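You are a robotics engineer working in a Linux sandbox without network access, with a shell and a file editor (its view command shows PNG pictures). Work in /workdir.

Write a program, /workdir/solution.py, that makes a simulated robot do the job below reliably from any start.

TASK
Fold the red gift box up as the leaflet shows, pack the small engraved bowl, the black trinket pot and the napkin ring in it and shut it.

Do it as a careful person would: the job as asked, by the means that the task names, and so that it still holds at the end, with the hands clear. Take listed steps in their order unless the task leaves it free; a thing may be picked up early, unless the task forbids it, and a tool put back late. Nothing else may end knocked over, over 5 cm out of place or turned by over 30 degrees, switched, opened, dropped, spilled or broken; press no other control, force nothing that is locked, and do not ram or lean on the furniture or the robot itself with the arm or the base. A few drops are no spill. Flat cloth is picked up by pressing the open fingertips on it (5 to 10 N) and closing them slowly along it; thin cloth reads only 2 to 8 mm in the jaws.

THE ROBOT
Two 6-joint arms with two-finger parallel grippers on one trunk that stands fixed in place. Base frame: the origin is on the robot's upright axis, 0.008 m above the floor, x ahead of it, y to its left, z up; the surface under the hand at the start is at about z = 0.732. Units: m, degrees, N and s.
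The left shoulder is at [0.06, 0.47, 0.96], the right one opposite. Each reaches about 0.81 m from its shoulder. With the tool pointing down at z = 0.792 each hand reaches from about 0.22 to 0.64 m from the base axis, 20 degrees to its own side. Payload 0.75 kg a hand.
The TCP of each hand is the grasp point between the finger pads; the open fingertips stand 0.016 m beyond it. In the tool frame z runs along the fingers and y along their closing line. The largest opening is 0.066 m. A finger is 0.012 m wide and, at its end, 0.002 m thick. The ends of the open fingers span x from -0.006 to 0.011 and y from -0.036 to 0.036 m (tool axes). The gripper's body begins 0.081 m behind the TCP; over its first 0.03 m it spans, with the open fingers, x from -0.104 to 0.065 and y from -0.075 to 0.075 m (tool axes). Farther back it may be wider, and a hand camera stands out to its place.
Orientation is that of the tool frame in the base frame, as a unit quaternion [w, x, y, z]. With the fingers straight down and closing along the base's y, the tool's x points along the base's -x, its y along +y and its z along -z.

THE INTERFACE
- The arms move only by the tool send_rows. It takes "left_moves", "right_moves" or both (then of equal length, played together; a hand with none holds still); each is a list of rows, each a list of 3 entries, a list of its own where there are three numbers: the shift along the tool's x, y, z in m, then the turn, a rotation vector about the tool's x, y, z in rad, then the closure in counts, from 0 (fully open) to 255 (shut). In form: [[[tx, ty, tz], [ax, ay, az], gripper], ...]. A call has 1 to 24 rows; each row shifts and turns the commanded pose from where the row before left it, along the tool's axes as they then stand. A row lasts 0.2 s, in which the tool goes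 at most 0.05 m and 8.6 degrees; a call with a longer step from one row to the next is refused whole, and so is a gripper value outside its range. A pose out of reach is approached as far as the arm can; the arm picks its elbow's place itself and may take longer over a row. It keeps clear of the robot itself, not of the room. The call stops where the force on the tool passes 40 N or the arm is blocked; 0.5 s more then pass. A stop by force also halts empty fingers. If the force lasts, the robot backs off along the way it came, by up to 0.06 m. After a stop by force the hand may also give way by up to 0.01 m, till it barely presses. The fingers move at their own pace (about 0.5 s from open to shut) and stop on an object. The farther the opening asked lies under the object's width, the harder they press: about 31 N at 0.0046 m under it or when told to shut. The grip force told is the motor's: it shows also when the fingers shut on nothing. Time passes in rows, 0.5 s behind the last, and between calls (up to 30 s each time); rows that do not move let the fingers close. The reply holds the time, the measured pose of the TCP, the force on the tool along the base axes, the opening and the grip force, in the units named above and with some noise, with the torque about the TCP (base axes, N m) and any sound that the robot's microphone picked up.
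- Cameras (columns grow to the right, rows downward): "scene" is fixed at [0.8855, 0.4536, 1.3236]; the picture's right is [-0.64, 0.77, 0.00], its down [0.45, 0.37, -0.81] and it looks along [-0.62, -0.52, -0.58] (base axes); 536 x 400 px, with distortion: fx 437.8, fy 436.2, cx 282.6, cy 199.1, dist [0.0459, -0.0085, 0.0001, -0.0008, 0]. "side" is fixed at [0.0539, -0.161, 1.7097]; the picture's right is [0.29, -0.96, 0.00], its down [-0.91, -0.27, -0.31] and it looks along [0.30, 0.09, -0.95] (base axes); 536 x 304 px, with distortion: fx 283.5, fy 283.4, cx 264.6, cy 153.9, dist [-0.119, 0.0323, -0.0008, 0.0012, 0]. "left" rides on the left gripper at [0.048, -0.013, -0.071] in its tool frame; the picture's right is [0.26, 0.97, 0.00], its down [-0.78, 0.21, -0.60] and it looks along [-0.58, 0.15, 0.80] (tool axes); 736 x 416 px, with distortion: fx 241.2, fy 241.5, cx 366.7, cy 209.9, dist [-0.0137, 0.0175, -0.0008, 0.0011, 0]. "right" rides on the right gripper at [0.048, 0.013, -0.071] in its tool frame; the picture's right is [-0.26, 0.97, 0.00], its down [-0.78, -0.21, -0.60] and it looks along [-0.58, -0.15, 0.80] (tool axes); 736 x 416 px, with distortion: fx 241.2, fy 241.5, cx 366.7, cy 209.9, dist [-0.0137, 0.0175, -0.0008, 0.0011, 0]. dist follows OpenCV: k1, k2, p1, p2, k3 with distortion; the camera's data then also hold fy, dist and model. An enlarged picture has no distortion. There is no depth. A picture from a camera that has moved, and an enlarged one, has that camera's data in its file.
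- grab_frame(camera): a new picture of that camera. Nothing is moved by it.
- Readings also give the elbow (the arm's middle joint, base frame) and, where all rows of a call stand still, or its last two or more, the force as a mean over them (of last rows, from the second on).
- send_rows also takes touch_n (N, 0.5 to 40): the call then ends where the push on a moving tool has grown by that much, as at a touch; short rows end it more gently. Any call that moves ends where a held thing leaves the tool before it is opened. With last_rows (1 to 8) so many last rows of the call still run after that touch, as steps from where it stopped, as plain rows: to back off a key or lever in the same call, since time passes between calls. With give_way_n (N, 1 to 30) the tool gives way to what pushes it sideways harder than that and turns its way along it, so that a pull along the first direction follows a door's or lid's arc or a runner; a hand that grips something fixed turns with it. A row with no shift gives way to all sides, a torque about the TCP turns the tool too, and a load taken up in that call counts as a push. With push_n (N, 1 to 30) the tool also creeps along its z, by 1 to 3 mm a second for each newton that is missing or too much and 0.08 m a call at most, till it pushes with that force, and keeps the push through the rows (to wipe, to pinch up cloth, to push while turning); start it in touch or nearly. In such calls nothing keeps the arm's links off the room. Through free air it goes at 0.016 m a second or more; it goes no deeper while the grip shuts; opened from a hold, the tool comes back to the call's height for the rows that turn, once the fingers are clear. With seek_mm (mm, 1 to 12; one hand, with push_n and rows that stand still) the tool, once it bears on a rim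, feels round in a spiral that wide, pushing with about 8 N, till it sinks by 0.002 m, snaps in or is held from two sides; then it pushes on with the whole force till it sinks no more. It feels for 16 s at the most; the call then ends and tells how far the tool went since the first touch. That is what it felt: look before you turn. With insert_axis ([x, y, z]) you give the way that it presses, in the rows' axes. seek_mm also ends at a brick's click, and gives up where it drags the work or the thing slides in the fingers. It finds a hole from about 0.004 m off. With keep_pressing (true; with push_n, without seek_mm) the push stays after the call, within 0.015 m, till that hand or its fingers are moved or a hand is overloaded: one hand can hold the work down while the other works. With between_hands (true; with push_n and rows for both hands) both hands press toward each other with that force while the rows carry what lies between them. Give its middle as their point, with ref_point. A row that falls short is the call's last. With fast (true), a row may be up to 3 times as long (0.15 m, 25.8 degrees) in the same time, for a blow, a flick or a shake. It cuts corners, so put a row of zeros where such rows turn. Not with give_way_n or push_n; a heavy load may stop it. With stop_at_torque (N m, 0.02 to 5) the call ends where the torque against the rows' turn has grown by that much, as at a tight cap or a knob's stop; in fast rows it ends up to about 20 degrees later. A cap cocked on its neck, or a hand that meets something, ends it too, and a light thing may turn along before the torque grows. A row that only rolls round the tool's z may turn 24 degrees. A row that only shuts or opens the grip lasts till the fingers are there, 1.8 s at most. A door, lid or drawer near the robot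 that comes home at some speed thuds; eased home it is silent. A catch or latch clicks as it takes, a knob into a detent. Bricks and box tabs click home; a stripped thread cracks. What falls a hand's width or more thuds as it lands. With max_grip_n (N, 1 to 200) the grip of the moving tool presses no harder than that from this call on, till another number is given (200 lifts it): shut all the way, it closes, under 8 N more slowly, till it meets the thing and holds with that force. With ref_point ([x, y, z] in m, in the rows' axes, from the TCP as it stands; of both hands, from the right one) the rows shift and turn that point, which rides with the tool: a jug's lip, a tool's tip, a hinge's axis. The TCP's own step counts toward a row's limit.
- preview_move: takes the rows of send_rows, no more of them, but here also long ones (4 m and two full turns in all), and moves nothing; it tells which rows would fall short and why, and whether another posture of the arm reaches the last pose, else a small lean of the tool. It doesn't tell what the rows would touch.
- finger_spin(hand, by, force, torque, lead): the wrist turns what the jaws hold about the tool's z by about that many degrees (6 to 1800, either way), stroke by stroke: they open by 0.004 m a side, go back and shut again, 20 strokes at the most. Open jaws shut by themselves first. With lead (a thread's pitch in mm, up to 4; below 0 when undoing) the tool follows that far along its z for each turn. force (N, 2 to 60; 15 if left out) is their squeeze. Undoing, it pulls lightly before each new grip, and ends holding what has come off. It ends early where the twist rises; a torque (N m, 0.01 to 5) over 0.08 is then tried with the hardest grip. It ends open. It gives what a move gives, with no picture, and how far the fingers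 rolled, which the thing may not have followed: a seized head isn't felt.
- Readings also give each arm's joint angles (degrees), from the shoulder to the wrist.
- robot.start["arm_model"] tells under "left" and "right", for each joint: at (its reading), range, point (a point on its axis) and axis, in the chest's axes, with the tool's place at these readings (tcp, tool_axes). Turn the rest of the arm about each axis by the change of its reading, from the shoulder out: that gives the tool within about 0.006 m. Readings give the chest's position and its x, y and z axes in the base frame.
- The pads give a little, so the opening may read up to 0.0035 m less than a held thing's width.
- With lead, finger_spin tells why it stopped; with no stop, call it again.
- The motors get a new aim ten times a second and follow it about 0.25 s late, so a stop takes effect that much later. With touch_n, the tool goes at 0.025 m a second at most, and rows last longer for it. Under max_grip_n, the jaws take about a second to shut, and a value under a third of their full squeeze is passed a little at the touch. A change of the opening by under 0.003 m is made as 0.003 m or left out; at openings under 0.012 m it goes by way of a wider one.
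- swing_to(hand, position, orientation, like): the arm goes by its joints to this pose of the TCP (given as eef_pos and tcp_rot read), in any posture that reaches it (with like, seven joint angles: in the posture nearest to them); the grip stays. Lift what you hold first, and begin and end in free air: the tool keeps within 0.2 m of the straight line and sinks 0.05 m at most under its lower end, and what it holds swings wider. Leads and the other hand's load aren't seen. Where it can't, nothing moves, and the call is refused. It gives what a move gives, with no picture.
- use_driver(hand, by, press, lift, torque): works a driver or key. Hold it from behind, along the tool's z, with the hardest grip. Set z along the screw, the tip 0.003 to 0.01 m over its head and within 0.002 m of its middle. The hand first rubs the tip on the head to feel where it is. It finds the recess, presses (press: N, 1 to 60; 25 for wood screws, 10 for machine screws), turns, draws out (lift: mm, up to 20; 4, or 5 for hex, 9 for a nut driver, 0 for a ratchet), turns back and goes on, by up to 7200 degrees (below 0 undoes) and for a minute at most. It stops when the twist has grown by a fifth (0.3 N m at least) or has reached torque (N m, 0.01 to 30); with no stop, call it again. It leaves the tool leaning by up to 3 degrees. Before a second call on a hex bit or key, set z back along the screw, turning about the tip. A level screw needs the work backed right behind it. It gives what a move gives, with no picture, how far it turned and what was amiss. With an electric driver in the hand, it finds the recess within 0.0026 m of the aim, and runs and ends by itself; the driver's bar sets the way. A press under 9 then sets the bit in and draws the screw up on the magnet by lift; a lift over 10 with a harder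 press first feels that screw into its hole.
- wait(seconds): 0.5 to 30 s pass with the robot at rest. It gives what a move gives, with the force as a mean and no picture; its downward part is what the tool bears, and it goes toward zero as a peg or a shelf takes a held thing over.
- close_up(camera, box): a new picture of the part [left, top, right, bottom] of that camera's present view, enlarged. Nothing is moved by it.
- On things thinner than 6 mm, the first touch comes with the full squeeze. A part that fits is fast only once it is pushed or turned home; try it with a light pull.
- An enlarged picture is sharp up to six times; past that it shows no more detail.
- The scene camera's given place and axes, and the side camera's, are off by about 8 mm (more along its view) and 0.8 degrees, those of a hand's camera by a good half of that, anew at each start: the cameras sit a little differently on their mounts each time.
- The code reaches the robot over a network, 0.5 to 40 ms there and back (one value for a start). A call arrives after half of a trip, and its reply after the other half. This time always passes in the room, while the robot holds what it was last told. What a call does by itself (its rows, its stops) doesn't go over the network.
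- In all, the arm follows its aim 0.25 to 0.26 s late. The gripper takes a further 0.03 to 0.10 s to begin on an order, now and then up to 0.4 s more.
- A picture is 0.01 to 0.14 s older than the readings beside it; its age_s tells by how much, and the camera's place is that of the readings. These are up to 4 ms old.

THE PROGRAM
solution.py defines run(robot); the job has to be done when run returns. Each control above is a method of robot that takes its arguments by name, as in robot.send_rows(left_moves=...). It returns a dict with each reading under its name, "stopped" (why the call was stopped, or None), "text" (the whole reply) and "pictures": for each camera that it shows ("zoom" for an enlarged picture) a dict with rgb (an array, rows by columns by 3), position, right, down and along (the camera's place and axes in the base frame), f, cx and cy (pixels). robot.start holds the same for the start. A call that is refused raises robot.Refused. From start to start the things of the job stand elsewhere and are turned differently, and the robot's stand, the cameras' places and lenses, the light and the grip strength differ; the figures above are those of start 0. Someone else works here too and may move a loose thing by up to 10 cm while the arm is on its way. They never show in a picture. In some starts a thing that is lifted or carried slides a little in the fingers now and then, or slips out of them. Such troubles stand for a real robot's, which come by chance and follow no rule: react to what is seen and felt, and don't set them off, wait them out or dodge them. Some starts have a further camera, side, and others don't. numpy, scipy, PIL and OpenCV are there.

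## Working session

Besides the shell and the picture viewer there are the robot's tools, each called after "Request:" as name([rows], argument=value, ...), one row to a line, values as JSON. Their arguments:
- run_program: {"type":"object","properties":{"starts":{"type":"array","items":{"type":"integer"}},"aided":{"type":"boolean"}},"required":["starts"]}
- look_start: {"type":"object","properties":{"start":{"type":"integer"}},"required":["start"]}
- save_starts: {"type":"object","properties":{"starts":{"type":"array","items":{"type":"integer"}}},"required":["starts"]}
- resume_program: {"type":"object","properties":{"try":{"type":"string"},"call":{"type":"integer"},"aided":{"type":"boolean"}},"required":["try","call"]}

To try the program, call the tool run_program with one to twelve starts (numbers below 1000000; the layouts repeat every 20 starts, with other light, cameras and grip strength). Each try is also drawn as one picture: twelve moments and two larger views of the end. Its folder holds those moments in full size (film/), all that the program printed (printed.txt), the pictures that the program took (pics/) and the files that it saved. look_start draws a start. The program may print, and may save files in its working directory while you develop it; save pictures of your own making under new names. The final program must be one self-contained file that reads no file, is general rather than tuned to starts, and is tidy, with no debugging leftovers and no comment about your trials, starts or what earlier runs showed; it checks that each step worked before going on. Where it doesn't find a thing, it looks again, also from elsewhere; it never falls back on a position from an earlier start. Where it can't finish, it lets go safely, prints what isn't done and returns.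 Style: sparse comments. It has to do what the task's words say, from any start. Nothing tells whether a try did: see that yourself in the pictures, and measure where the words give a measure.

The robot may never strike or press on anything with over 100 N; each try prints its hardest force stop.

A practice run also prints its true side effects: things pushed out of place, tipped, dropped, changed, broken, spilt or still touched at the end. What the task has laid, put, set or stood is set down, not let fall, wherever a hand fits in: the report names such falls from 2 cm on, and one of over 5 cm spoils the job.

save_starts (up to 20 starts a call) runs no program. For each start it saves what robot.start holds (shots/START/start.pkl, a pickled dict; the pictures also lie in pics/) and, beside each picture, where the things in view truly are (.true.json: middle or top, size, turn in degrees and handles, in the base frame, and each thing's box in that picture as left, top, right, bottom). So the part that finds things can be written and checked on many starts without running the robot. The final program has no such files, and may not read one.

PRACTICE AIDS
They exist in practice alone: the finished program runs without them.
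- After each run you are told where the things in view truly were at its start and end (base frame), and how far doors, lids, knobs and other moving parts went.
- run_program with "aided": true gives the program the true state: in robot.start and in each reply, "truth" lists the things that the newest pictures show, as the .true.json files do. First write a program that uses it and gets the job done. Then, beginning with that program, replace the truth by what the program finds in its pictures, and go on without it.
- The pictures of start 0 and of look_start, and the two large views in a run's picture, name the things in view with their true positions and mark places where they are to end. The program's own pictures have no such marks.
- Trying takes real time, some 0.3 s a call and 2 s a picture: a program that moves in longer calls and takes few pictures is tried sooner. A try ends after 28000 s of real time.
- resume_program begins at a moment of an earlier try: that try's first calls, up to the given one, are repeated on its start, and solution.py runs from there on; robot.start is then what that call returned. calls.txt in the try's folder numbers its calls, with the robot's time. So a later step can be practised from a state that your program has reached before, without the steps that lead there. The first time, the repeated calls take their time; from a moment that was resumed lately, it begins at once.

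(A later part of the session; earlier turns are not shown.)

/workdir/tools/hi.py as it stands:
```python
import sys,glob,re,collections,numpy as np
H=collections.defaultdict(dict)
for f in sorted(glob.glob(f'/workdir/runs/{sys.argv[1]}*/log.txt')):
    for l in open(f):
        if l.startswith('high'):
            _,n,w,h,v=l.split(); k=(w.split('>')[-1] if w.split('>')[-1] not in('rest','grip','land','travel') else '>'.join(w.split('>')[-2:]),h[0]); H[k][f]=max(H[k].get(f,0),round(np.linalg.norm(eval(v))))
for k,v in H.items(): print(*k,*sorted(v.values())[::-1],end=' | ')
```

Request:
run_program(starts=[400,401,403,405,408,411,414,427], aided=true)

```text
start 400: the program ran to its end; ended at 1378 s after 665 calls; force stops 0; side effects: none; picture: runs/105_start400/film.png
truly, at the start (base frame, m): red gift box middle [0.295, 0.002, 0.733], turned -30.0 degrees; small engraved bowl middle [0.301, -0.364, 0.745], turned 70.0 degrees; red gift box inside top [0.295, 0.003, 0.735], turned -30.0 degrees; black trinket pot middle [0.313, -0.259, 0.744], turned -58.0 degrees; napkin ring middle [0.485, -0.27, 0.744], turned -1.0 degrees; red gift box front wall middle [0.238, -0.096, 0.733], turned to -0.0 degrees (shut 90.0, open 0.0); red gift box back wall middle [0.351, 0.1, 0.733], turned to -0.0 degrees (shut 90.0, open 0.0); red gift box right side middle [0.401, -0.06, 0.733], turned to 0.0 degrees (shut 90.0, open 0.0); red gift box left side middle [0.188, 0.063, 0.733], turned to 0.0 degrees (shut 90.0, open 0.0); red gift box wall top middle [0.223, -0.122, 0.733], turned to -0.0 degrees (shut 90.0, open 0.0); red gift box right front ear middle [0.345, -0.157, 0.733], turned to -0.0 degrees (shut 90.0, open 0.0); red gift box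 left front ear middle [0.132, -0.034, 0.733], turned to -0.0 degrees (shut 90.0, open 0.0); red gift box inner wall middle [0.208, -0.148, 0.733], turned to -0.0 degrees (shut 90.0, open 0.0); red gift box right back ear middle [0.457, 0.038, 0.733], turned to 0.0 degrees (shut 90.0, open 0.0); red gift box left back ear middle [0.244, 0.161, 0.733], turned to 0.0 degrees (shut 90.0, open 0.0); red gift box lid middle [0.405, 0.193, 0.733], turned to 0.0 degrees (shut 90.0, open 0.0)
truly, at the end (base frame, m): red gift box middle [0.378, -0.115, 0.733], turned -1.0 degrees; small engraved bowl middle [0.373, -0.149, 0.748], turned 41.0 degrees; red gift box inside top [0.378, -0.113, 0.735], turned -1.0 degrees; black trinket pot middle [0.433, -0.092, 0.747], turned -72.0 degrees; napkin ring middle [0.335, -0.094, 0.747], turned -32.0 degrees; red gift box wall top middle [0.376, -0.198, 0.786], turned to 91.5 degrees (shut 90.0, open 0.0); red gift box front wall middle [0.376, -0.202, 0.76], turned to 89.5 degrees (shut 90.0, open 0.0); red gift box lid flap middle [0.376, -0.19, 0.765], turned to 87.6 degrees (shut 90.0, open 0.0); red gift box inner wall middle [0.376, -0.194, 0.76], turned to 87.8 degrees (shut 90.0, open 0.0); red gift box right front ear middle [0.443, -0.2, 0.76], turned to 89.6 degrees (shut 90.0, open 0.0); red gift box left lid wing middle [0.287, -0.109, 0.766], turned to 93.3 degrees (shut 90.0, open 0.0); red gift box lid middle [0.378, -0.108, 0.787], turned to 92.1 degrees (shut 90.0, open 0.0); red gift box left side middle [0.281, -0.112, 0.76], turned to 90.0 degrees (shut 90.0, open 0.0); red gift box right lid wing middle [0.468, -0.113, 0.766], turned to 94.1 degrees (shut 90.0, open 0.0); red gift box right side middle [0.474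, -0.117, 0.76], turned to 89.6 degrees (shut 90.0, open 0.0); red gift box left back ear middle [0.313, -0.03, 0.76], turned to 89.5 degrees (shut 90.0, open 0.0)
truly, parts that move: red gift box front wall turns from 90 (shut) to 0 (open) degrees: -0 at the start, -0 to 90.5 on the way, 89.5 at the end; red gift box back wall turns from 90 (shut) to 0 (open) degrees: -0 at the start, -1 to 90.5 on the way, 87.6 at the end; red gift box right side turns from 90 (shut) to 0 (open) degrees: 0 at the start, 0 to 144.8 on the way, 89.6 at the end; red gift box left side turns from 90 (shut) to 0 (open) degrees: 0 at the start, 0 to 147.9 on the way, 90 at the end; red gift box wall top turns from 90 (shut) to 0 (open) degrees: -0 at the start, -2.8 to 98.6 on the way, 91.5 at the end; red gift box right front ear turns from 90 (shut) to 0 (open) degrees: -0 at the start, -23.5 to 151.3 on the way, 89.6 at the end; red gift box left front ear turns from 90 (shut) to 0 (open) degrees: -0 at the start, -32.4 to 146.5 on the way, 89.6 at the end; red gift box inner wall turns from 90 (shut) to 0 (open) degrees: -0 at the start, -0 to 113 on the way, 87.8 at the end
STOP 347 fold_front>roll_front row 1 (right hand): the held thing left the tool
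END B=88 F=90 K=88 L=92 T=92

start 401: the program ran to its end; ended at 1413 s after 690 calls; force stops 0; side effects: none; picture: runs/105_start401/film.png
truly, at the start (base frame, m): red gift box middle [0.401, 0.247, 0.734], turned -5.0 degrees; small engraved bowl middle [0.317, -0.11, 0.745], turned -143.0 degrees; red gift box inside top [0.401, 0.249, 0.736], turned -5.0 degrees; black trinket pot middle [0.453, -0.038, 0.745], turned 44.0 degrees; napkin ring middle [0.551, -0.142, 0.744], turned -174.0 degrees; red gift box back wall middle [0.411, 0.36, 0.734], turned to -0.0 degrees (shut 90.0, open 0.0); red gift box right side middle [0.523, 0.235, 0.734], turned to 0.0 degrees (shut 90.0, open 0.0); red gift box right back ear middle [0.534, 0.347, 0.734], turned to 0.0 degrees (shut 90.0, open 0.0); red gift box front wall middle [0.39, 0.134, 0.734], turned to -0.0 degrees (shut 90.0, open 0.0); red gift box left side middle [0.278, 0.259, 0.734], turned to 0.0 degrees (shut 90.0, open 0.0); red gift box left back ear middle [0.289, 0.371, 0.734], turned to 0.0 degrees (shut 90.0, open 0.0); red gift box right front ear middle [0.512, 0.123, 0.734], turned to -0.0 degrees (shut 90.0, open 0.0); red gift box wall top middle [0.387, 0.105, 0.734], turned to -0.0 degrees (shut 90.0, open 0.0); red gift box inner wall middle [0.384, 0.075, 0.734], turned to -0.0 degrees (shut 90.0, open 0.0); red gift box lid middle [0.422, 0.467, 0.734], turned to 0.0 degrees (shut 90.0, open 0.0); red gift box right lid wing middle [0.534, 0.46, 0.734], turned to 0.0 degrees (shut 90.0, open 0.0)
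truly, at the end (base frame, m): red gift box middle [0.38, -0.109, 0.734], turned 1.0 degrees; small engraved bowl middle [0.383, -0.136, 0.748], turned -148.0 degrees; red gift box inside top [0.38, -0.107, 0.736], turned 1.0 degrees; black trinket pot middle [0.333, -0.083, 0.748], turned -1.0 degrees; napkin ring middle [0.432, -0.08, 0.747], turned -173.0 degrees; red gift box wall top middle [0.382, -0.192, 0.787], turned to 90.8 degrees (shut 90.0, open 0.0); red gift box left front ear middle [0.315, -0.193, 0.761], turned to 89.6 degrees (shut 90.0, open 0.0); red gift box front wall middle [0.382, -0.196, 0.761], turned to 89.5 degrees (shut 90.0, open 0.0); red gift box inner wall middle [0.382, -0.188, 0.761], turned to 88.4 degrees (shut 90.0, open 0.0); red gift box lid flap middle [0.382, -0.184, 0.763], turned to 86.6 degrees (shut 90.0, open 0.0); red gift box right front ear middle [0.449, -0.191, 0.761], turned to 89.6 degrees (shut 90.0, open 0.0); red gift box left side middle [0.284, -0.11, 0.761], turned to 89.8 degrees (shut 90.0, open 0.0); red gift box left lid wing middle [0.289, -0.106, 0.765], turned to 92.3 degrees (shut 90.0, open 0.0); red gift box lid middle [0.38, -0.102, 0.786], turned to 93.2 degrees (shut 90.0, open 0.0); red gift box right lid wing middle [0.471, -0.103, 0.765], turned to 92.8 degrees (shut 90.0, open 0.0); lamp arm middle [0.257, -0.678, 0.775], turned 86.0 degrees
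truly, parts that move: red gift box back wall turns from 90 (shut) to 0 (open) degrees: -0 at the start, -0.4 to 90.5 on the way, 87.7 at the end; red gift box right side turns from 90 (shut) to 0 (open) degrees: 0 at the start, 0 to 145.4 on the way, 89.6 at the end; red gift box right back ear turns from 90 (shut) to 0 (open) degrees: 0 at the start, -25.3 to 147.6 on the way, 89.5 at the end; red gift box front wall turns from 90 (shut) to 0 (open) degrees: -0 at the start, -0 to 90.5 on the way, 89.5 at the end; red gift box left side turns from 90 (shut) to 0 (open) degrees: 0 at the start, 0 to 146.7 on the way, 89.8 at the end; red gift box left back ear turns from 90 (shut) to 0 (open) degrees: 0 at the start, -27.9 to 145.4 on the way, 89.5 at the end; red gift box right front ear turns from 90 (shut) to 0 (open) degrees: -0 at the start, -25.3 to 148.8 on the way, 89.6 at the end; red gift box wall top turns from 90 (shut) to 0 (open) degrees: -0 at the start, -1.2 to 97.8 on the way, 90.8 at the end
Trouble: the box isn't where it was
STOP 372 fold_front>roll_front row 1 (right hand): the held thing left the tool
END B=88 F=90 K=87 L=93 T=91

start 403: the program ran to its end; ended at 1423 s after 686 calls; force stops 0; side effects: none; picture: runs/105_start403/film.png
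truly, at the start (base frame, m): red gift box middle [0.365, 0.044, 0.741], turned 23.0 degrees; small engraved bowl middle [0.287, -0.183, 0.751], turned -107.0 degrees; red gift box inside top [0.364, 0.046, 0.742], turned 23.0 degrees; black trinket pot middle [0.549, -0.193, 0.751], turned -62.0 degrees; napkin ring middle [0.323, -0.278, 0.751], turned -165.0 degrees; red gift box back wall middle [0.321, 0.149, 0.741], turned to -0.0 degrees (shut 90.0, open 0.0); red gift box inner wall middle [0.432, -0.115, 0.741], turned to -0.0 degrees (shut 90.0, open 0.0); red gift box left front ear middle [0.295, -0.107, 0.741], turned to -0.0 degrees (shut 90.0, open 0.0); red gift box wall top middle [0.42, -0.088, 0.741], turned to -0.0 degrees (shut 90.0, open 0.0); red gift box right side middle [0.478, 0.092, 0.741], turned to 0.0 degrees (shut 90.0, open 0.0); red gift box left side middle [0.251, -0.003, 0.741], turned to 0.0 degrees (shut 90.0, open 0.0); red gift box right back ear middle [0.434, 0.196, 0.741], turned to 0.0 degrees (shut 90.0, open 0.0); red gift box left back ear middle [0.208, 0.1, 0.741], turned to 0.0 degrees (shut 90.0, open 0.0); red gift box front wall middle [0.409, -0.06, 0.741], turned to -0.0 degrees (shut 90.0, open 0.0); red gift box lid middle [0.279, 0.248, 0.741], turned to -0.0 degrees (shut 90.0, open 0.0); red gift box right front ear middle [0.522, -0.012, 0.741], turned to -0.0 degrees (shut 90.0, open 0.0)
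truly, at the end (base frame, m): red gift box middle [0.386, -0.105, 0.741], turned 0.0 degrees; small engraved bowl middle [0.385, -0.137, 0.754], turned -32.0 degrees; red gift box inside top [0.386, -0.104, 0.742], turned 0.0 degrees; black trinket pot middle [0.337, -0.077, 0.754], turned -107.0 degrees; napkin ring middle [0.436, -0.079, 0.754], turned 164.0 degrees; red gift box wall top middle [0.385, -0.189, 0.794], turned to 90.9 degrees (shut 90.0, open 0.0); red gift box left front ear middle [0.318, -0.189, 0.767], turned to 89.6 degrees (shut 90.0, open 0.0); red gift box front wall middle [0.385, -0.192, 0.768], turned to 89.5 degrees (shut 90.0, open 0.0); red gift box inner wall middle [0.385, -0.185, 0.768], turned to 88.3 degrees (shut 90.0, open 0.0); red gift box lid flap middle [0.385, -0.181, 0.772], turned to 87.3 degrees (shut 90.0, open 0.0); red gift box right front ear middle [0.453, -0.189, 0.768], turned to 89.6 degrees (shut 90.0, open 0.0); red gift box left lid wing middle [0.295, -0.101, 0.773], turned to 94.3 degrees (shut 90.0, open 0.0); red gift box left side middle [0.289, -0.105, 0.768], turned to 90.1 degrees (shut 90.0, open 0.0); red gift box lid middle [0.386, -0.098, 0.794], turned to 92.5 degrees (shut 90.0, open 0.0); red gift box right lid wing middle [0.477, -0.102, 0.773], turned to 93.1 degrees (shut 90.0, open 0.0); red gift box right side middle [0.482, -0.106, 0.768], turned to 89.6 degrees (shut 90.0, open 0.0)
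truly, parts that move: red gift box back wall turns from 90 (shut) to 0 (open) degrees: -0 at the start, -0.6 to 90.5 on the way, 87.6 at the end; red gift box inner wall turns from 90 (shut) to 0 (open) degrees: -0 at the start, -0 to 99.9 on the way, 88.3 at the end; red gift box left front ear turns from 90 (shut) to 0 (open) degrees: -0 at the start, -25.3 to 147.4 on the way, 89.6 at the end; red gift box wall top turns from 90 (shut) to 0 (open) degrees: -0 at the start, -2.8 to 100.5 on the way, 90.9 at the end; red gift box right side turns from 90 (shut) to 0 (open) degrees: 0 at the start, 0 to 144.2 on the way, 89.6 at the end; red gift box left side turns from 90 (shut) to 0 (open) degrees: 0 at the start, 0 to 145.4 on the way, 90.1 at the end; red gift box right back ear turns from 90 (shut) to 0 (open) degrees: 0 at the start, -22.1 to 147.8 on the way, 89.5 at the end; red gift box left back ear turns from 90 (shut) to 0 (open) degrees: 0 at the start, -25.3 to 145.9 on the way, 89.5 at the end
STOP 361 fold_front>roll_front row 1 (right hand): the held thing left the tool
END B=88 F=90 K=87 L=92 T=91

start 405: the program ran to its end; ended at 1420 s after 696 calls; force stops 0; side effects: none; picture: runs/105_start405/film.png
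truly, at the start (base frame, m): red gift box middle [0.385, 0.131, 0.737], turned 20.0 degrees; small engraved bowl middle [0.328, -0.196, 0.748], turned -96.0 degrees; red gift box inside top [0.384, 0.133, 0.739], turned 20.0 degrees; black trinket pot middle [0.518, -0.184, 0.747], turned -34.0 degrees; napkin ring middle [0.526, -0.094, 0.749], turned 7.0 degrees; red gift box left front ear middle [0.308, -0.017, 0.737], turned to -0.0 degrees (shut 90.0, open 0.0); red gift box inner wall middle [0.444, -0.031, 0.737], turned to -0.0 degrees (shut 90.0, open 0.0); red gift box left side middle [0.269, 0.089, 0.737], turned to 0.0 degrees (shut 90.0, open 0.0); red gift box wall top middle [0.434, -0.003, 0.737], turned to -0.0 degrees (shut 90.0, open 0.0); red gift box front wall middle [0.424, 0.025, 0.737], turned to -0.0 degrees (shut 90.0, open 0.0); red gift box back wall middle [0.346, 0.237, 0.737], turned to -0.0 degrees (shut 90.0, open 0.0); red gift box left back ear middle [0.231, 0.194, 0.737], turned to 0.0 degrees (shut 90.0, open 0.0); red gift box right side middle [0.5, 0.173, 0.737], turned to 0.0 degrees (shut 90.0, open 0.0); red gift box right front ear middle [0.539, 0.068, 0.737], turned to -0.0 degrees (shut 90.0, open 0.0); red gift box right back ear middle [0.462, 0.279, 0.737], turned to 0.0 degrees (shut 90.0, open 0.0); red gift box lid middle [0.309, 0.339, 0.737], turned to 0.0 degrees (shut 90.0, open 0.0)
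truly, at the end (base frame, m): red gift box middle [0.382, -0.107, 0.737], turned -1.0 degrees; small engraved bowl middle [0.39, -0.135, 0.751], turned 4.0 degrees; red gift box inside top [0.382, -0.105, 0.739], turned -1.0 degrees; black trinket pot middle [0.434, -0.085, 0.75], turned -65.0 degrees; napkin ring middle [0.333, -0.081, 0.752], turned -38.0 degrees; red gift box wall top middle [0.381, -0.19, 0.79], turned to 90.6 degrees (shut 90.0, open 0.0); red gift box left front ear middle [0.314, -0.189, 0.764], turned to 89.6 degrees (shut 90.0, open 0.0); red gift box front wall middle [0.381, -0.194, 0.764], turned to 89.5 degrees (shut 90.0, open 0.0); red gift box inner wall middle [0.382, -0.187, 0.764], turned to 88.7 degrees (shut 90.0, open 0.0); red gift box lid flap middle [0.382, -0.182, 0.762], turned to 85.6 degrees (shut 90.0, open 0.0); red gift box right front ear middle [0.449, -0.191, 0.764], turned to 89.6 degrees (shut 90.0, open 0.0); red gift box left side middle [0.286, -0.106, 0.764], turned to 89.8 degrees (shut 90.0, open 0.0); red gift box left lid wing middle [0.291, -0.102, 0.766], turned to 91.6 degrees (shut 90.0, open 0.0); red gift box lid middle [0.382, -0.1, 0.787], turned to 94.2 degrees (shut 90.0, open 0.0); red gift box right lid wing middle [0.473, -0.104, 0.766], turned to 94.8 degrees (shut 90.0, open 0.0); red gift box right side middle [0.479, -0.108, 0.764], turned to 89.6 degrees (shut 90.0, open 0.0)
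truly, parts that move: red gift box left front ear turns from 90 (shut) to 0 (open) degrees: -0 at the start, -27.9 to 147.7 on the way, 89.6 at the end; red gift box inner wall turns from 90 (shut) to 0 (open) degrees: -0 at the start, -0 to 99.8 on the way, 88.7 at the end; red gift box left side turns from 90 (shut) to 0 (open) degrees: 0 at the start, 0 to 146.8 on the way, 89.8 at the end; red gift box wall top turns from 90 (shut) to 0 (open) degrees: -0 at the start, -0.9 to 102.5 on the way, 90.6 at the end; red gift box front wall turns from 90 (shut) to 0 (open) degrees: -0 at the start, -0 to 90.5 on the way, 89.5 at the end; red gift box back wall turns from 90 (shut) to 0 (open) degrees: -0 at the start, -0.7 to 90.5 on the way, 88.1 at the end; red gift box left back ear turns from 90 (shut) to 0 (open) degrees: 0 at the start, -27.9 to 148.7 on the way, 89.5 at the end; red gift box right side turns from 90 (shut) to 0 (open) degrees: 0 at the start, 0 to 146.7 on the way, 89.6 at the end
STOP 367 fold_front>roll_front row 1 (right hand): the held thing left the tool
END B=88 F=90 K=86 L=94 T=91

start 408: the program ran to its end; ended at 1576 s after 787 calls; force stops 4, the hardest at 42 N; side effects: none; picture: runs/105_start408/film.png
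truly, at the start (base frame, m): red gift box middle [0.409, 0.106, 0.747], turned 15.0 degrees; small engraved bowl middle [0.288, -0.184, 0.757], turned -111.0 degrees; red gift box inside top [0.409, 0.108, 0.748], turned 15.0 degrees; black trinket pot middle [0.497, -0.21, 0.756], turned 119.0 degrees; napkin ring middle [0.376, -0.235, 0.758], turned -27.0 degrees; red gift box left side middle [0.29, 0.075, 0.747], turned to 0.0 degrees (shut 90.0, open 0.0); red gift box left back ear middle [0.262, 0.184, 0.747], turned to 0.0 degrees (shut 90.0, open 0.0); red gift box back wall middle [0.381, 0.216, 0.747], turned to -0.0 degrees (shut 90.0, open 0.0); red gift box left front ear middle [0.319, -0.034, 0.747], turned to -0.0 degrees (shut 90.0, open 0.0); red gift box front wall middle [0.438, -0.003, 0.747], turned to -0.0 degrees (shut 90.0, open 0.0); red gift box inner wall middle [0.453, -0.061, 0.747], turned to -0.0 degrees (shut 90.0, open 0.0); red gift box left lid wing middle [0.244, 0.295, 0.747], turned to 0.0 degrees (shut 90.0, open 0.0); red gift box wall top middle [0.445, -0.032, 0.747], turned to -0.0 degrees (shut 90.0, open 0.0); red gift box lid middle [0.354, 0.32, 0.747], turned to 0.0 degrees (shut 90.0, open 0.0); red gift box right side middle [0.529, 0.137, 0.747], turned to 0.0 degrees (shut 90.0, open 0.0); red gift box right back ear middle [0.5, 0.246, 0.747], turned to 0.0 degrees (shut 90.0, open 0.0)
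truly, at the end (base frame, m): red gift box middle [0.385, -0.105, 0.747], turned -1.0 degrees; small engraved bowl middle [0.384, -0.132, 0.76], turned 157.0 degrees; red gift box inside top [0.385, -0.104, 0.748], turned -1.0 degrees; black trinket pot middle [0.337, -0.08, 0.759], turned 74.0 degrees; napkin ring middle [0.433, -0.081, 0.761], turned -57.0 degrees; red gift box wall top middle [0.383, -0.189, 0.8], turned to 93.6 degrees (shut 90.0, open 0.0); red gift box left front ear middle [0.316, -0.187, 0.773], turned to 89.6 degrees (shut 90.0, open 0.0); red gift box front wall middle [0.383, -0.192, 0.773], turned to 89.5 degrees (shut 90.0, open 0.0); red gift box inner wall middle [0.383, -0.185, 0.773], turned to 85.6 degrees (shut 90.0, open 0.0); red gift box lid flap middle [0.383, -0.181, 0.777], turned to 87.1 degrees (shut 90.0, open 0.0); red gift box right front ear middle [0.45, -0.19, 0.773], turned to 89.6 degrees (shut 90.0, open 0.0); red gift box left lid wing middle [0.294, -0.1, 0.779], turned to 93.1 degrees (shut 90.0, open 0.0); red gift box lid middle [0.385, -0.098, 0.799], turned to 92.6 degrees (shut 90.0, open 0.0); red gift box left side middle [0.288, -0.103, 0.773], turned to 89.9 degrees (shut 90.0, open 0.0); red gift box right lid wing middle [0.475, -0.104, 0.779], turned to 95.2 degrees (shut 90.0, open 0.0); red gift box right side middle [0.481, -0.108, 0.773], turned to 89.6 degrees (shut 90.0, open 0.0)
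truly, parts that move: red gift box left side turns from 90 (shut) to 0 (open) degrees: 0 at the start, 0 to 147.1 on the way, 89.9 at the end; red gift box left back ear turns from 90 (shut) to 0 (open) degrees: 0 at the start, -28.6 to 147.1 on the way, 89.5 at the end; red gift box back wall turns from 90 (shut) to 0 (open) degrees: -0 at the start, -1.1 to 90.5 on the way, 87.6 at the end; red gift box left front ear turns from 90 (shut) to 0 (open) degrees: -0 at the start, -28.6 to 146.7 on the way, 89.6 at the end; red gift box front wall turns from 90 (shut) to 0 (open) degrees: -0 at the start, -0 to 90.5 on the way, 89.5 at the end; red gift box inner wall turns from 90 (shut) to 0 (open) degrees: -0 at the start, -0 to 110 on the way, 85.6 at the end; red gift box left lid wing turns from 90 (shut) to 0 (open) degrees: 0 at the start, 0 to 158.5 on the way, 93.1 at the end; red gift box wall top turns from 90 (shut) to 0 (open) degrees: -0 at the start, -2.1 to 97.4 on the way, 93.6 at the end
STOP 517 fold_flap>lift_flap>lift_flap row 3 (left hand):  40 N
STOP 539 fold_flap>lift_flap>lift_flap row 7 (left hand):  40 N
STOP 561 fold_flap>lift_flap>lift_flap row 7 (left hand):  40 N
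STOP 583 fold_flap>lift_flap>lift_flap row 7 (left hand):  42 N
END B=88 F=90 K=87 L=93 T=94

start 411: the program ran to its end; ended at 1460 s after 714 calls; force stops 0; side effects: none; picture: runs/105_start411/film.png
truly, at the start (base frame, m): red gift box middle [0.422, 0.003, 0.742], turned -14.0 degrees; small engraved bowl middle [0.322, -0.313, 0.752], turned -149.0 degrees; red gift box inside top [0.422, 0.005, 0.744], turned -14.0 degrees; black trinket pot middle [0.232, -0.185, 0.752], turned -84.0 degrees; napkin ring middle [0.5, -0.292, 0.753], turned -84.0 degrees; red gift box left side middle [0.303, 0.034, 0.742], turned to 0.0 degrees (shut 90.0, open 0.0); red gift box left front ear middle [0.275, -0.075, 0.742], turned to -0.0 degrees (shut 90.0, open 0.0); red gift box front wall middle [0.394, -0.106, 0.742], turned to -0.0 degrees (shut 90.0, open 0.0); red gift box left back ear middle [0.331, 0.143, 0.742], turned to 0.0 degrees (shut 90.0, open 0.0); red gift box wall top middle [0.387, -0.135, 0.742], turned to -0.0 degrees (shut 90.0, open 0.0); red gift box inner wall middle [0.379, -0.164, 0.742], turned to -0.0 degrees (shut 90.0, open 0.0); red gift box back wall middle [0.45, 0.113, 0.742], turned to -0.0 degrees (shut 90.0, open 0.0); red gift box right side middle [0.541, -0.027, 0.742], turned to 0.0 degrees (shut 90.0, open 0.0); red gift box right front ear middle [0.513, -0.136, 0.742], turned to -0.0 degrees (shut 90.0, open 0.0); red gift box left lid wing middle [0.368, 0.249, 0.742], turned to 0.0 degrees (shut 90.0, open 0.0); red gift box right back ear middle [0.569, 0.082, 0.742], turned to 0.0 degrees (shut 90.0, open 0.0)
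truly, at the end (base frame, m): red gift box middle [0.372, -0.116, 0.742], turned -1.0 degrees; small engraved bowl middle [0.374, -0.148, 0.755], turned -81.0 degrees; red gift box inside top [0.372, -0.114, 0.744], turned -1.0 degrees; black trinket pot middle [0.422, -0.092, 0.755], turned -84.0 degrees; napkin ring middle [0.321, -0.087, 0.756], turned -129.0 degrees; red gift box wall top middle [0.37, -0.199, 0.795], turned to 92.7 degrees (shut 90.0, open 0.0); red gift box left front ear middle [0.303, -0.198, 0.769], turned to 89.6 degrees (shut 90.0, open 0.0); red gift box front wall middle [0.37, -0.203, 0.769], turned to 89.5 degrees (shut 90.0, open 0.0); red gift box inner wall middle [0.37, -0.196, 0.769], turned to 86.5 degrees (shut 90.0, open 0.0); red gift box lid flap middle [0.37, -0.191, 0.767], turned to 85.2 degrees (shut 90.0, open 0.0); red gift box right front ear middle [0.438, -0.201, 0.769], turned to 89.6 degrees (shut 90.0, open 0.0); red gift box lid middle [0.372, -0.109, 0.792], turned to 94.5 degrees (shut 90.0, open 0.0); red gift box left side middle [0.276, -0.114, 0.769], turned to 90.0 degrees (shut 90.0, open 0.0); red gift box left lid wing middle [0.281, -0.11, 0.771], turned to 92.9 degrees (shut 90.0, open 0.0); red gift box right lid wing middle [0.462, -0.113, 0.771], turned to 96.2 degrees (shut 90.0, open 0.0); red gift box right side middle [0.469, -0.118, 0.769], turned to 89.7 degrees (shut 90.0, open 0.0)
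truly, parts that move: red gift box left side turns from 90 (shut) to 0 (open) degrees: 0 at the start, 0 to 146.7 on the way, 90 at the end; red gift box left front ear turns from 90 (shut) to 0 (open) degrees: -0 at the start, -27.9 to 150.1 on the way, 89.6 at the end; red gift box front wall turns from 90 (shut) to 0 (open) degrees: -0 at the start, -0 to 90.5 on the way, 89.5 at the end; red gift box left back ear turns from 90 (shut) to 0 (open) degrees: 0 at the start, -27.9 to 154.7 on the way, 89.5 at the end; red gift box wall top turns from 90 (shut) to 0 (open) degrees: -0 at the start, -1.7 to 101.7 on the way, 92.7 at the end; red gift box inner wall turns from 90 (shut) to 0 (open) degrees: -0 at the start, -0 to 99.2 on the way, 86.5 at the end; red gift box back wall turns from 90 (shut) to 0 (open) degrees: -0 at the start, -0.2 to 90.5 on the way, 87.8 at the end; red gift box right side turns from 90 (shut) to 0 (open) degrees: 0 at the start, 0 to 145.8 on the way, 89.7 at the end
REACH left hand row 11 (row 11: the arm would meet the robot's body; short by 0.011 m and 0.0 degrees)
Trouble: a pose was out of reach
END B=88 F=90 K=85 L=94 T=93

start 414: the program ran to its end; ended at 1372 s after 670 calls; force stops 0; side effects: none; picture: runs/105_start414/film.png
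truly, at the start (base frame, m): red gift box middle [0.437, 0.097, 0.745], turned -1.0 degrees; small engraved bowl middle [0.596, -0.129, 0.755], turned 17.0 degrees; red gift box inside top [0.437, 0.099, 0.747], turned -1.0 degrees; black trinket pot middle [0.297, -0.114, 0.756], turned -153.0 degrees; napkin ring middle [0.47, -0.234, 0.755], turned -134.0 degrees; red gift box left side middle [0.314, 0.1, 0.745], turned to 0.0 degrees (shut 90.0, open 0.0); red gift box left back ear middle [0.317, 0.212, 0.745], turned to 0.0 degrees (shut 90.0, open 0.0); red gift box left front ear middle [0.312, -0.013, 0.745], turned to -0.0 degrees (shut 90.0, open 0.0); red gift box back wall middle [0.44, 0.21, 0.745], turned to -0.0 degrees (shut 90.0, open 0.0); red gift box front wall middle [0.435, -0.016, 0.745], turned to -0.0 degrees (shut 90.0, open 0.0); red gift box wall top middle [0.434, -0.046, 0.745], turned to -0.0 degrees (shut 90.0, open 0.0); red gift box inner wall middle [0.433, -0.075, 0.745], turned to -0.0 degrees (shut 90.0, open 0.0); red gift box left lid wing middle [0.33, 0.324, 0.745], turned to 0.0 degrees (shut 90.0, open 0.0); red gift box right side middle [0.56, 0.094, 0.745], turned to 0.0 degrees (shut 90.0, open 0.0); red gift box lid middle [0.442, 0.318, 0.745], turned to 0.0 degrees (shut 90.0, open 0.0); red gift box right back ear middle [0.563, 0.207, 0.745], turned to 0.0 degrees (shut 90.0, open 0.0)
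truly, at the end (base frame, m): red gift box middle [0.38, -0.124, 0.745], turned -1.0 degrees; small engraved bowl middle [0.381, -0.161, 0.758], turned -22.0 degrees; red gift box inside top [0.38, -0.123, 0.747], turned -1.0 degrees; black trinket pot middle [0.432, -0.103, 0.759], turned -153.0 degrees; napkin ring middle [0.332, -0.101, 0.758], turned -133.0 degrees; red gift box wall top middle [0.379, -0.208, 0.798], turned to 92.9 degrees (shut 90.0, open 0.0); red gift box left front ear middle [0.312, -0.206, 0.772], turned to 89.6 degrees (shut 90.0, open 0.0); red gift box front wall middle [0.379, -0.211, 0.772], turned to 89.5 degrees (shut 90.0, open 0.0); red gift box inner wall middle [0.379, -0.204, 0.772], turned to 86.3 degrees (shut 90.0, open 0.0); red gift box lid flap middle [0.379, -0.199, 0.77], turned to 85.4 degrees (shut 90.0, open 0.0); red gift box right front ear middle [0.446, -0.209, 0.772], turned to 89.6 degrees (shut 90.0, open 0.0); red gift box left side middle [0.284, -0.123, 0.772], turned to 89.6 degrees (shut 90.0, open 0.0); red gift box lid middle [0.381, -0.117, 0.795], turned to 94.4 degrees (shut 90.0, open 0.0); red gift box left lid wing middle [0.29, -0.118, 0.774], turned to 94.9 degrees (shut 90.0, open 0.0); red gift box right lid wing middle [0.471, -0.122, 0.774], turned to 95.2 degrees (shut 90.0, open 0.0); red gift box right side middle [0.477, -0.126, 0.772], turned to 89.6 degrees (shut 90.0, open 0.0)
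truly, parts that move: red gift box left side turns from 90 (shut) to 0 (open) degrees: 0 at the start, 0 to 146.9 on the way, 89.6 at the end; red gift box left back ear turns from 90 (shut) to 0 (open) degrees: 0 at the start, -27.9 to 146 on the way, 89.5 at the end; red gift box left front ear turns from 90 (shut) to 0 (open) degrees: -0 at the start, -27.9 to 147.8 on the way, 89.6 at the end; red gift box back wall turns from 90 (shut) to 0 (open) degrees: -0 at the start, -0.4 to 90.5 on the way, 87.9 at the end; red gift box front wall turns from 90 (shut) to 0 (open) degrees: -0 at the start, -0 to 90.5 on the way, 89.5 at the end; red gift box wall top turns from 90 (shut) to 0 (open) degrees: -0 at the start, -0 to 101 on the way, 92.9 at the end; red gift box inner wall turns from 90 (shut) to 0 (open) degrees: -0 at the start, -0 to 99.4 on the way, 86.3 at the end; red gift box left lid wing turns from 90 (shut) to 0 (open) degrees: 0 at the start, 0 to 161.7 on the way, 94.9 at the end
END B=88 F=90 K=85 L=94 T=93

start 427: the program ran to its end; ended at 1471 s after 710 calls; force stops 0; side effects: none; picture: runs/105_start427/film.png
truly, at the start (base frame, m): red gift box middle [0.428, 0.134, 0.751], turned 0.0 degrees; small engraved bowl middle [0.379, -0.136, 0.761], turned -74.0 degrees; red gift box inside top [0.428, 0.136, 0.752], turned 0.0 degrees; black trinket pot middle [0.472, -0.154, 0.761], turned -124.0 degrees; napkin ring middle [0.607, -0.096, 0.761], turned -65.0 degrees; red gift box inner wall middle [0.429, -0.038, 0.751], turned to -0.0 degrees (shut 90.0, open 0.0); red gift box left side middle [0.305, 0.133, 0.751], turned to 0.0 degrees (shut 90.0, open 0.0); red gift box left front ear middle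 [0.306, 0.021, 0.751], turned to -0.0 degrees (shut 90.0, open 0.0); red gift box wall top middle [0.429, -0.009, 0.751], turned to -0.0 degrees (shut 90.0, open 0.0); red gift box left back ear middle [0.304, 0.246, 0.751], turned to 0.0 degrees (shut 90.0, open 0.0); red gift box front wall middle [0.429, 0.021, 0.751], turned to -0.0 degrees (shut 90.0, open 0.0); red gift box back wall middle [0.427, 0.247, 0.751], turned to -0.0 degrees (shut 90.0, open 0.0); red gift box left lid wing middle [0.314, 0.358, 0.751], turned to 0.0 degrees (shut 90.0, open 0.0); red gift box right front ear middle [0.552, 0.023, 0.751], turned to -0.0 degrees (shut 90.0, open 0.0); red gift box lid middle [0.426, 0.355, 0.751], turned to 0.0 degrees (shut 90.0, open 0.0); red gift box right side middle [0.551, 0.135, 0.751], turned to 0.0 degrees (shut 90.0, open 0.0)
truly, at the end (base frame, m): red gift box middle [0.389, -0.103, 0.751], turned -1.0 degrees; small engraved bowl middle [0.399, -0.135, 0.764], turned 17.0 degrees; red gift box inside top [0.389, -0.102, 0.752], turned -1.0 degrees; black trinket pot middle [0.344, -0.079, 0.764], turned -170.0 degrees; napkin ring middle [0.443, -0.084, 0.764], turned -5.0 degrees; red gift box wall top middle [0.388, -0.187, 0.804], turned to 91.4 degrees (shut 90.0, open 0.0); red gift box left front ear middle [0.321, -0.186, 0.777], turned to 89.6 degrees (shut 90.0, open 0.0); red gift box front wall middle [0.388, -0.19, 0.777], turned to 89.5 degrees (shut 90.0, open 0.0); red gift box inner wall middle [0.388, -0.183, 0.778], turned to 87.9 degrees (shut 90.0, open 0.0); red gift box lid flap middle [0.388, -0.178, 0.776], turned to 85.6 degrees (shut 90.0, open 0.0); red gift box right front ear middle [0.456, -0.188, 0.777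], turned to 89.6 degrees (shut 90.0, open 0.0); red gift box left side middle [0.293, -0.102, 0.777], turned to 89.8 degrees (shut 90.0, open 0.0); red gift box left lid wing middle [0.299, -0.098, 0.78], turned to 93.8 degrees (shut 90.0, open 0.0); red gift box lid middle [0.389, -0.096, 0.801], turned to 94.2 degrees (shut 90.0, open 0.0); red gift box right lid wing middle [0.48, -0.1, 0.78], turned to 93.6 degrees (shut 90.0, open 0.0); red gift box right side middle [0.486, -0.105, 0.777], turned to 89.6 degrees (shut 90.0, open 0.0)
truly, parts that move: red gift box inner wall turns from 90 (shut) to 0 (open) degrees: -0 at the start, -0 to 111.6 on the way, 87.9 at the end; red gift box left side turns from 90 (shut) to 0 (open) degrees: 0 at the start, 0 to 146.9 on the way, 89.8 at the end; red gift box left front ear turns from 90 (shut) to 0 (open) degrees: -0 at the start, -27.9 to 146.3 on the way, 89.6 at the end; red gift box wall top turns from 90 (shut) to 0 (open) degrees: -0 at the start, -1.6 to 101.9 on the way, 91.4 at the end; red gift box left back ear turns from 90 (shut) to 0 (open) degrees: 0 at the start, -27.9 to 156.5 on the way, 89.5 at the end; red gift box front wall turns from 90 (shut) to 0 (open) degrees: -0 at the start, -0 to 90.5 on the way, 89.5 at the end; red gift box back wall turns from 90 (shut) to 0 (open) degrees: -0 at the start, -1.3 to 90.5 on the way, 87.7 at the end; red gift box left lid wing turns from 90 (shut) to 0 (open) degrees: 0 at the start, 0 to 160.5 on the way, 93.8 at the end
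STOP 353 fold_front>roll_front row 1 (right hand): the held thing left the tool
Trouble: a thing isn't where it was
END B=88 F=90 K=86 L=94 T=91
```

```bash
cd /workdir && cp -r src bak/src_105 && ls src && wc -l src/* && python3 tools/hi.py 105 | head -50
```

```text
a_geom.py
b_model.py
c_vision.py
d_arm.py
dev.py
e_track.py
f_find.py
g_eyes.py
h_items.py
i_hands.py
j_job.py
x.py
x_all.py
x_close.py
x_flip.py
x_front.py
x_lid.py
x_survey.py
  121 src/a_geom.py
   92 src/b_model.py
   69 src/c_vision.py
  227 src/d_arm.py
  124 src/dev.py
  228 src/e_track.py
   84 src/f_find.py
  149 src/g_eyes.py
  124 src/h_items.py
  340 src/i_hands.py
  257 src/j_job.py
    2 src/x.py
    2 src/x_all.py
   24 src/x_close.py
   11 src/x_flip.py
   53 src/x_front.py
   42 src/x_lid.py
   31 src/x_survey.py
 1980 total
lift_flap l 39 35 34 34 | lift_flap r 36 35 34 34 34 33 | seat_tabs l 35 35 | rest>rest l 36 35 33 | seat_tabs>grip l 35 34 | view r 34 34 34 | 
```

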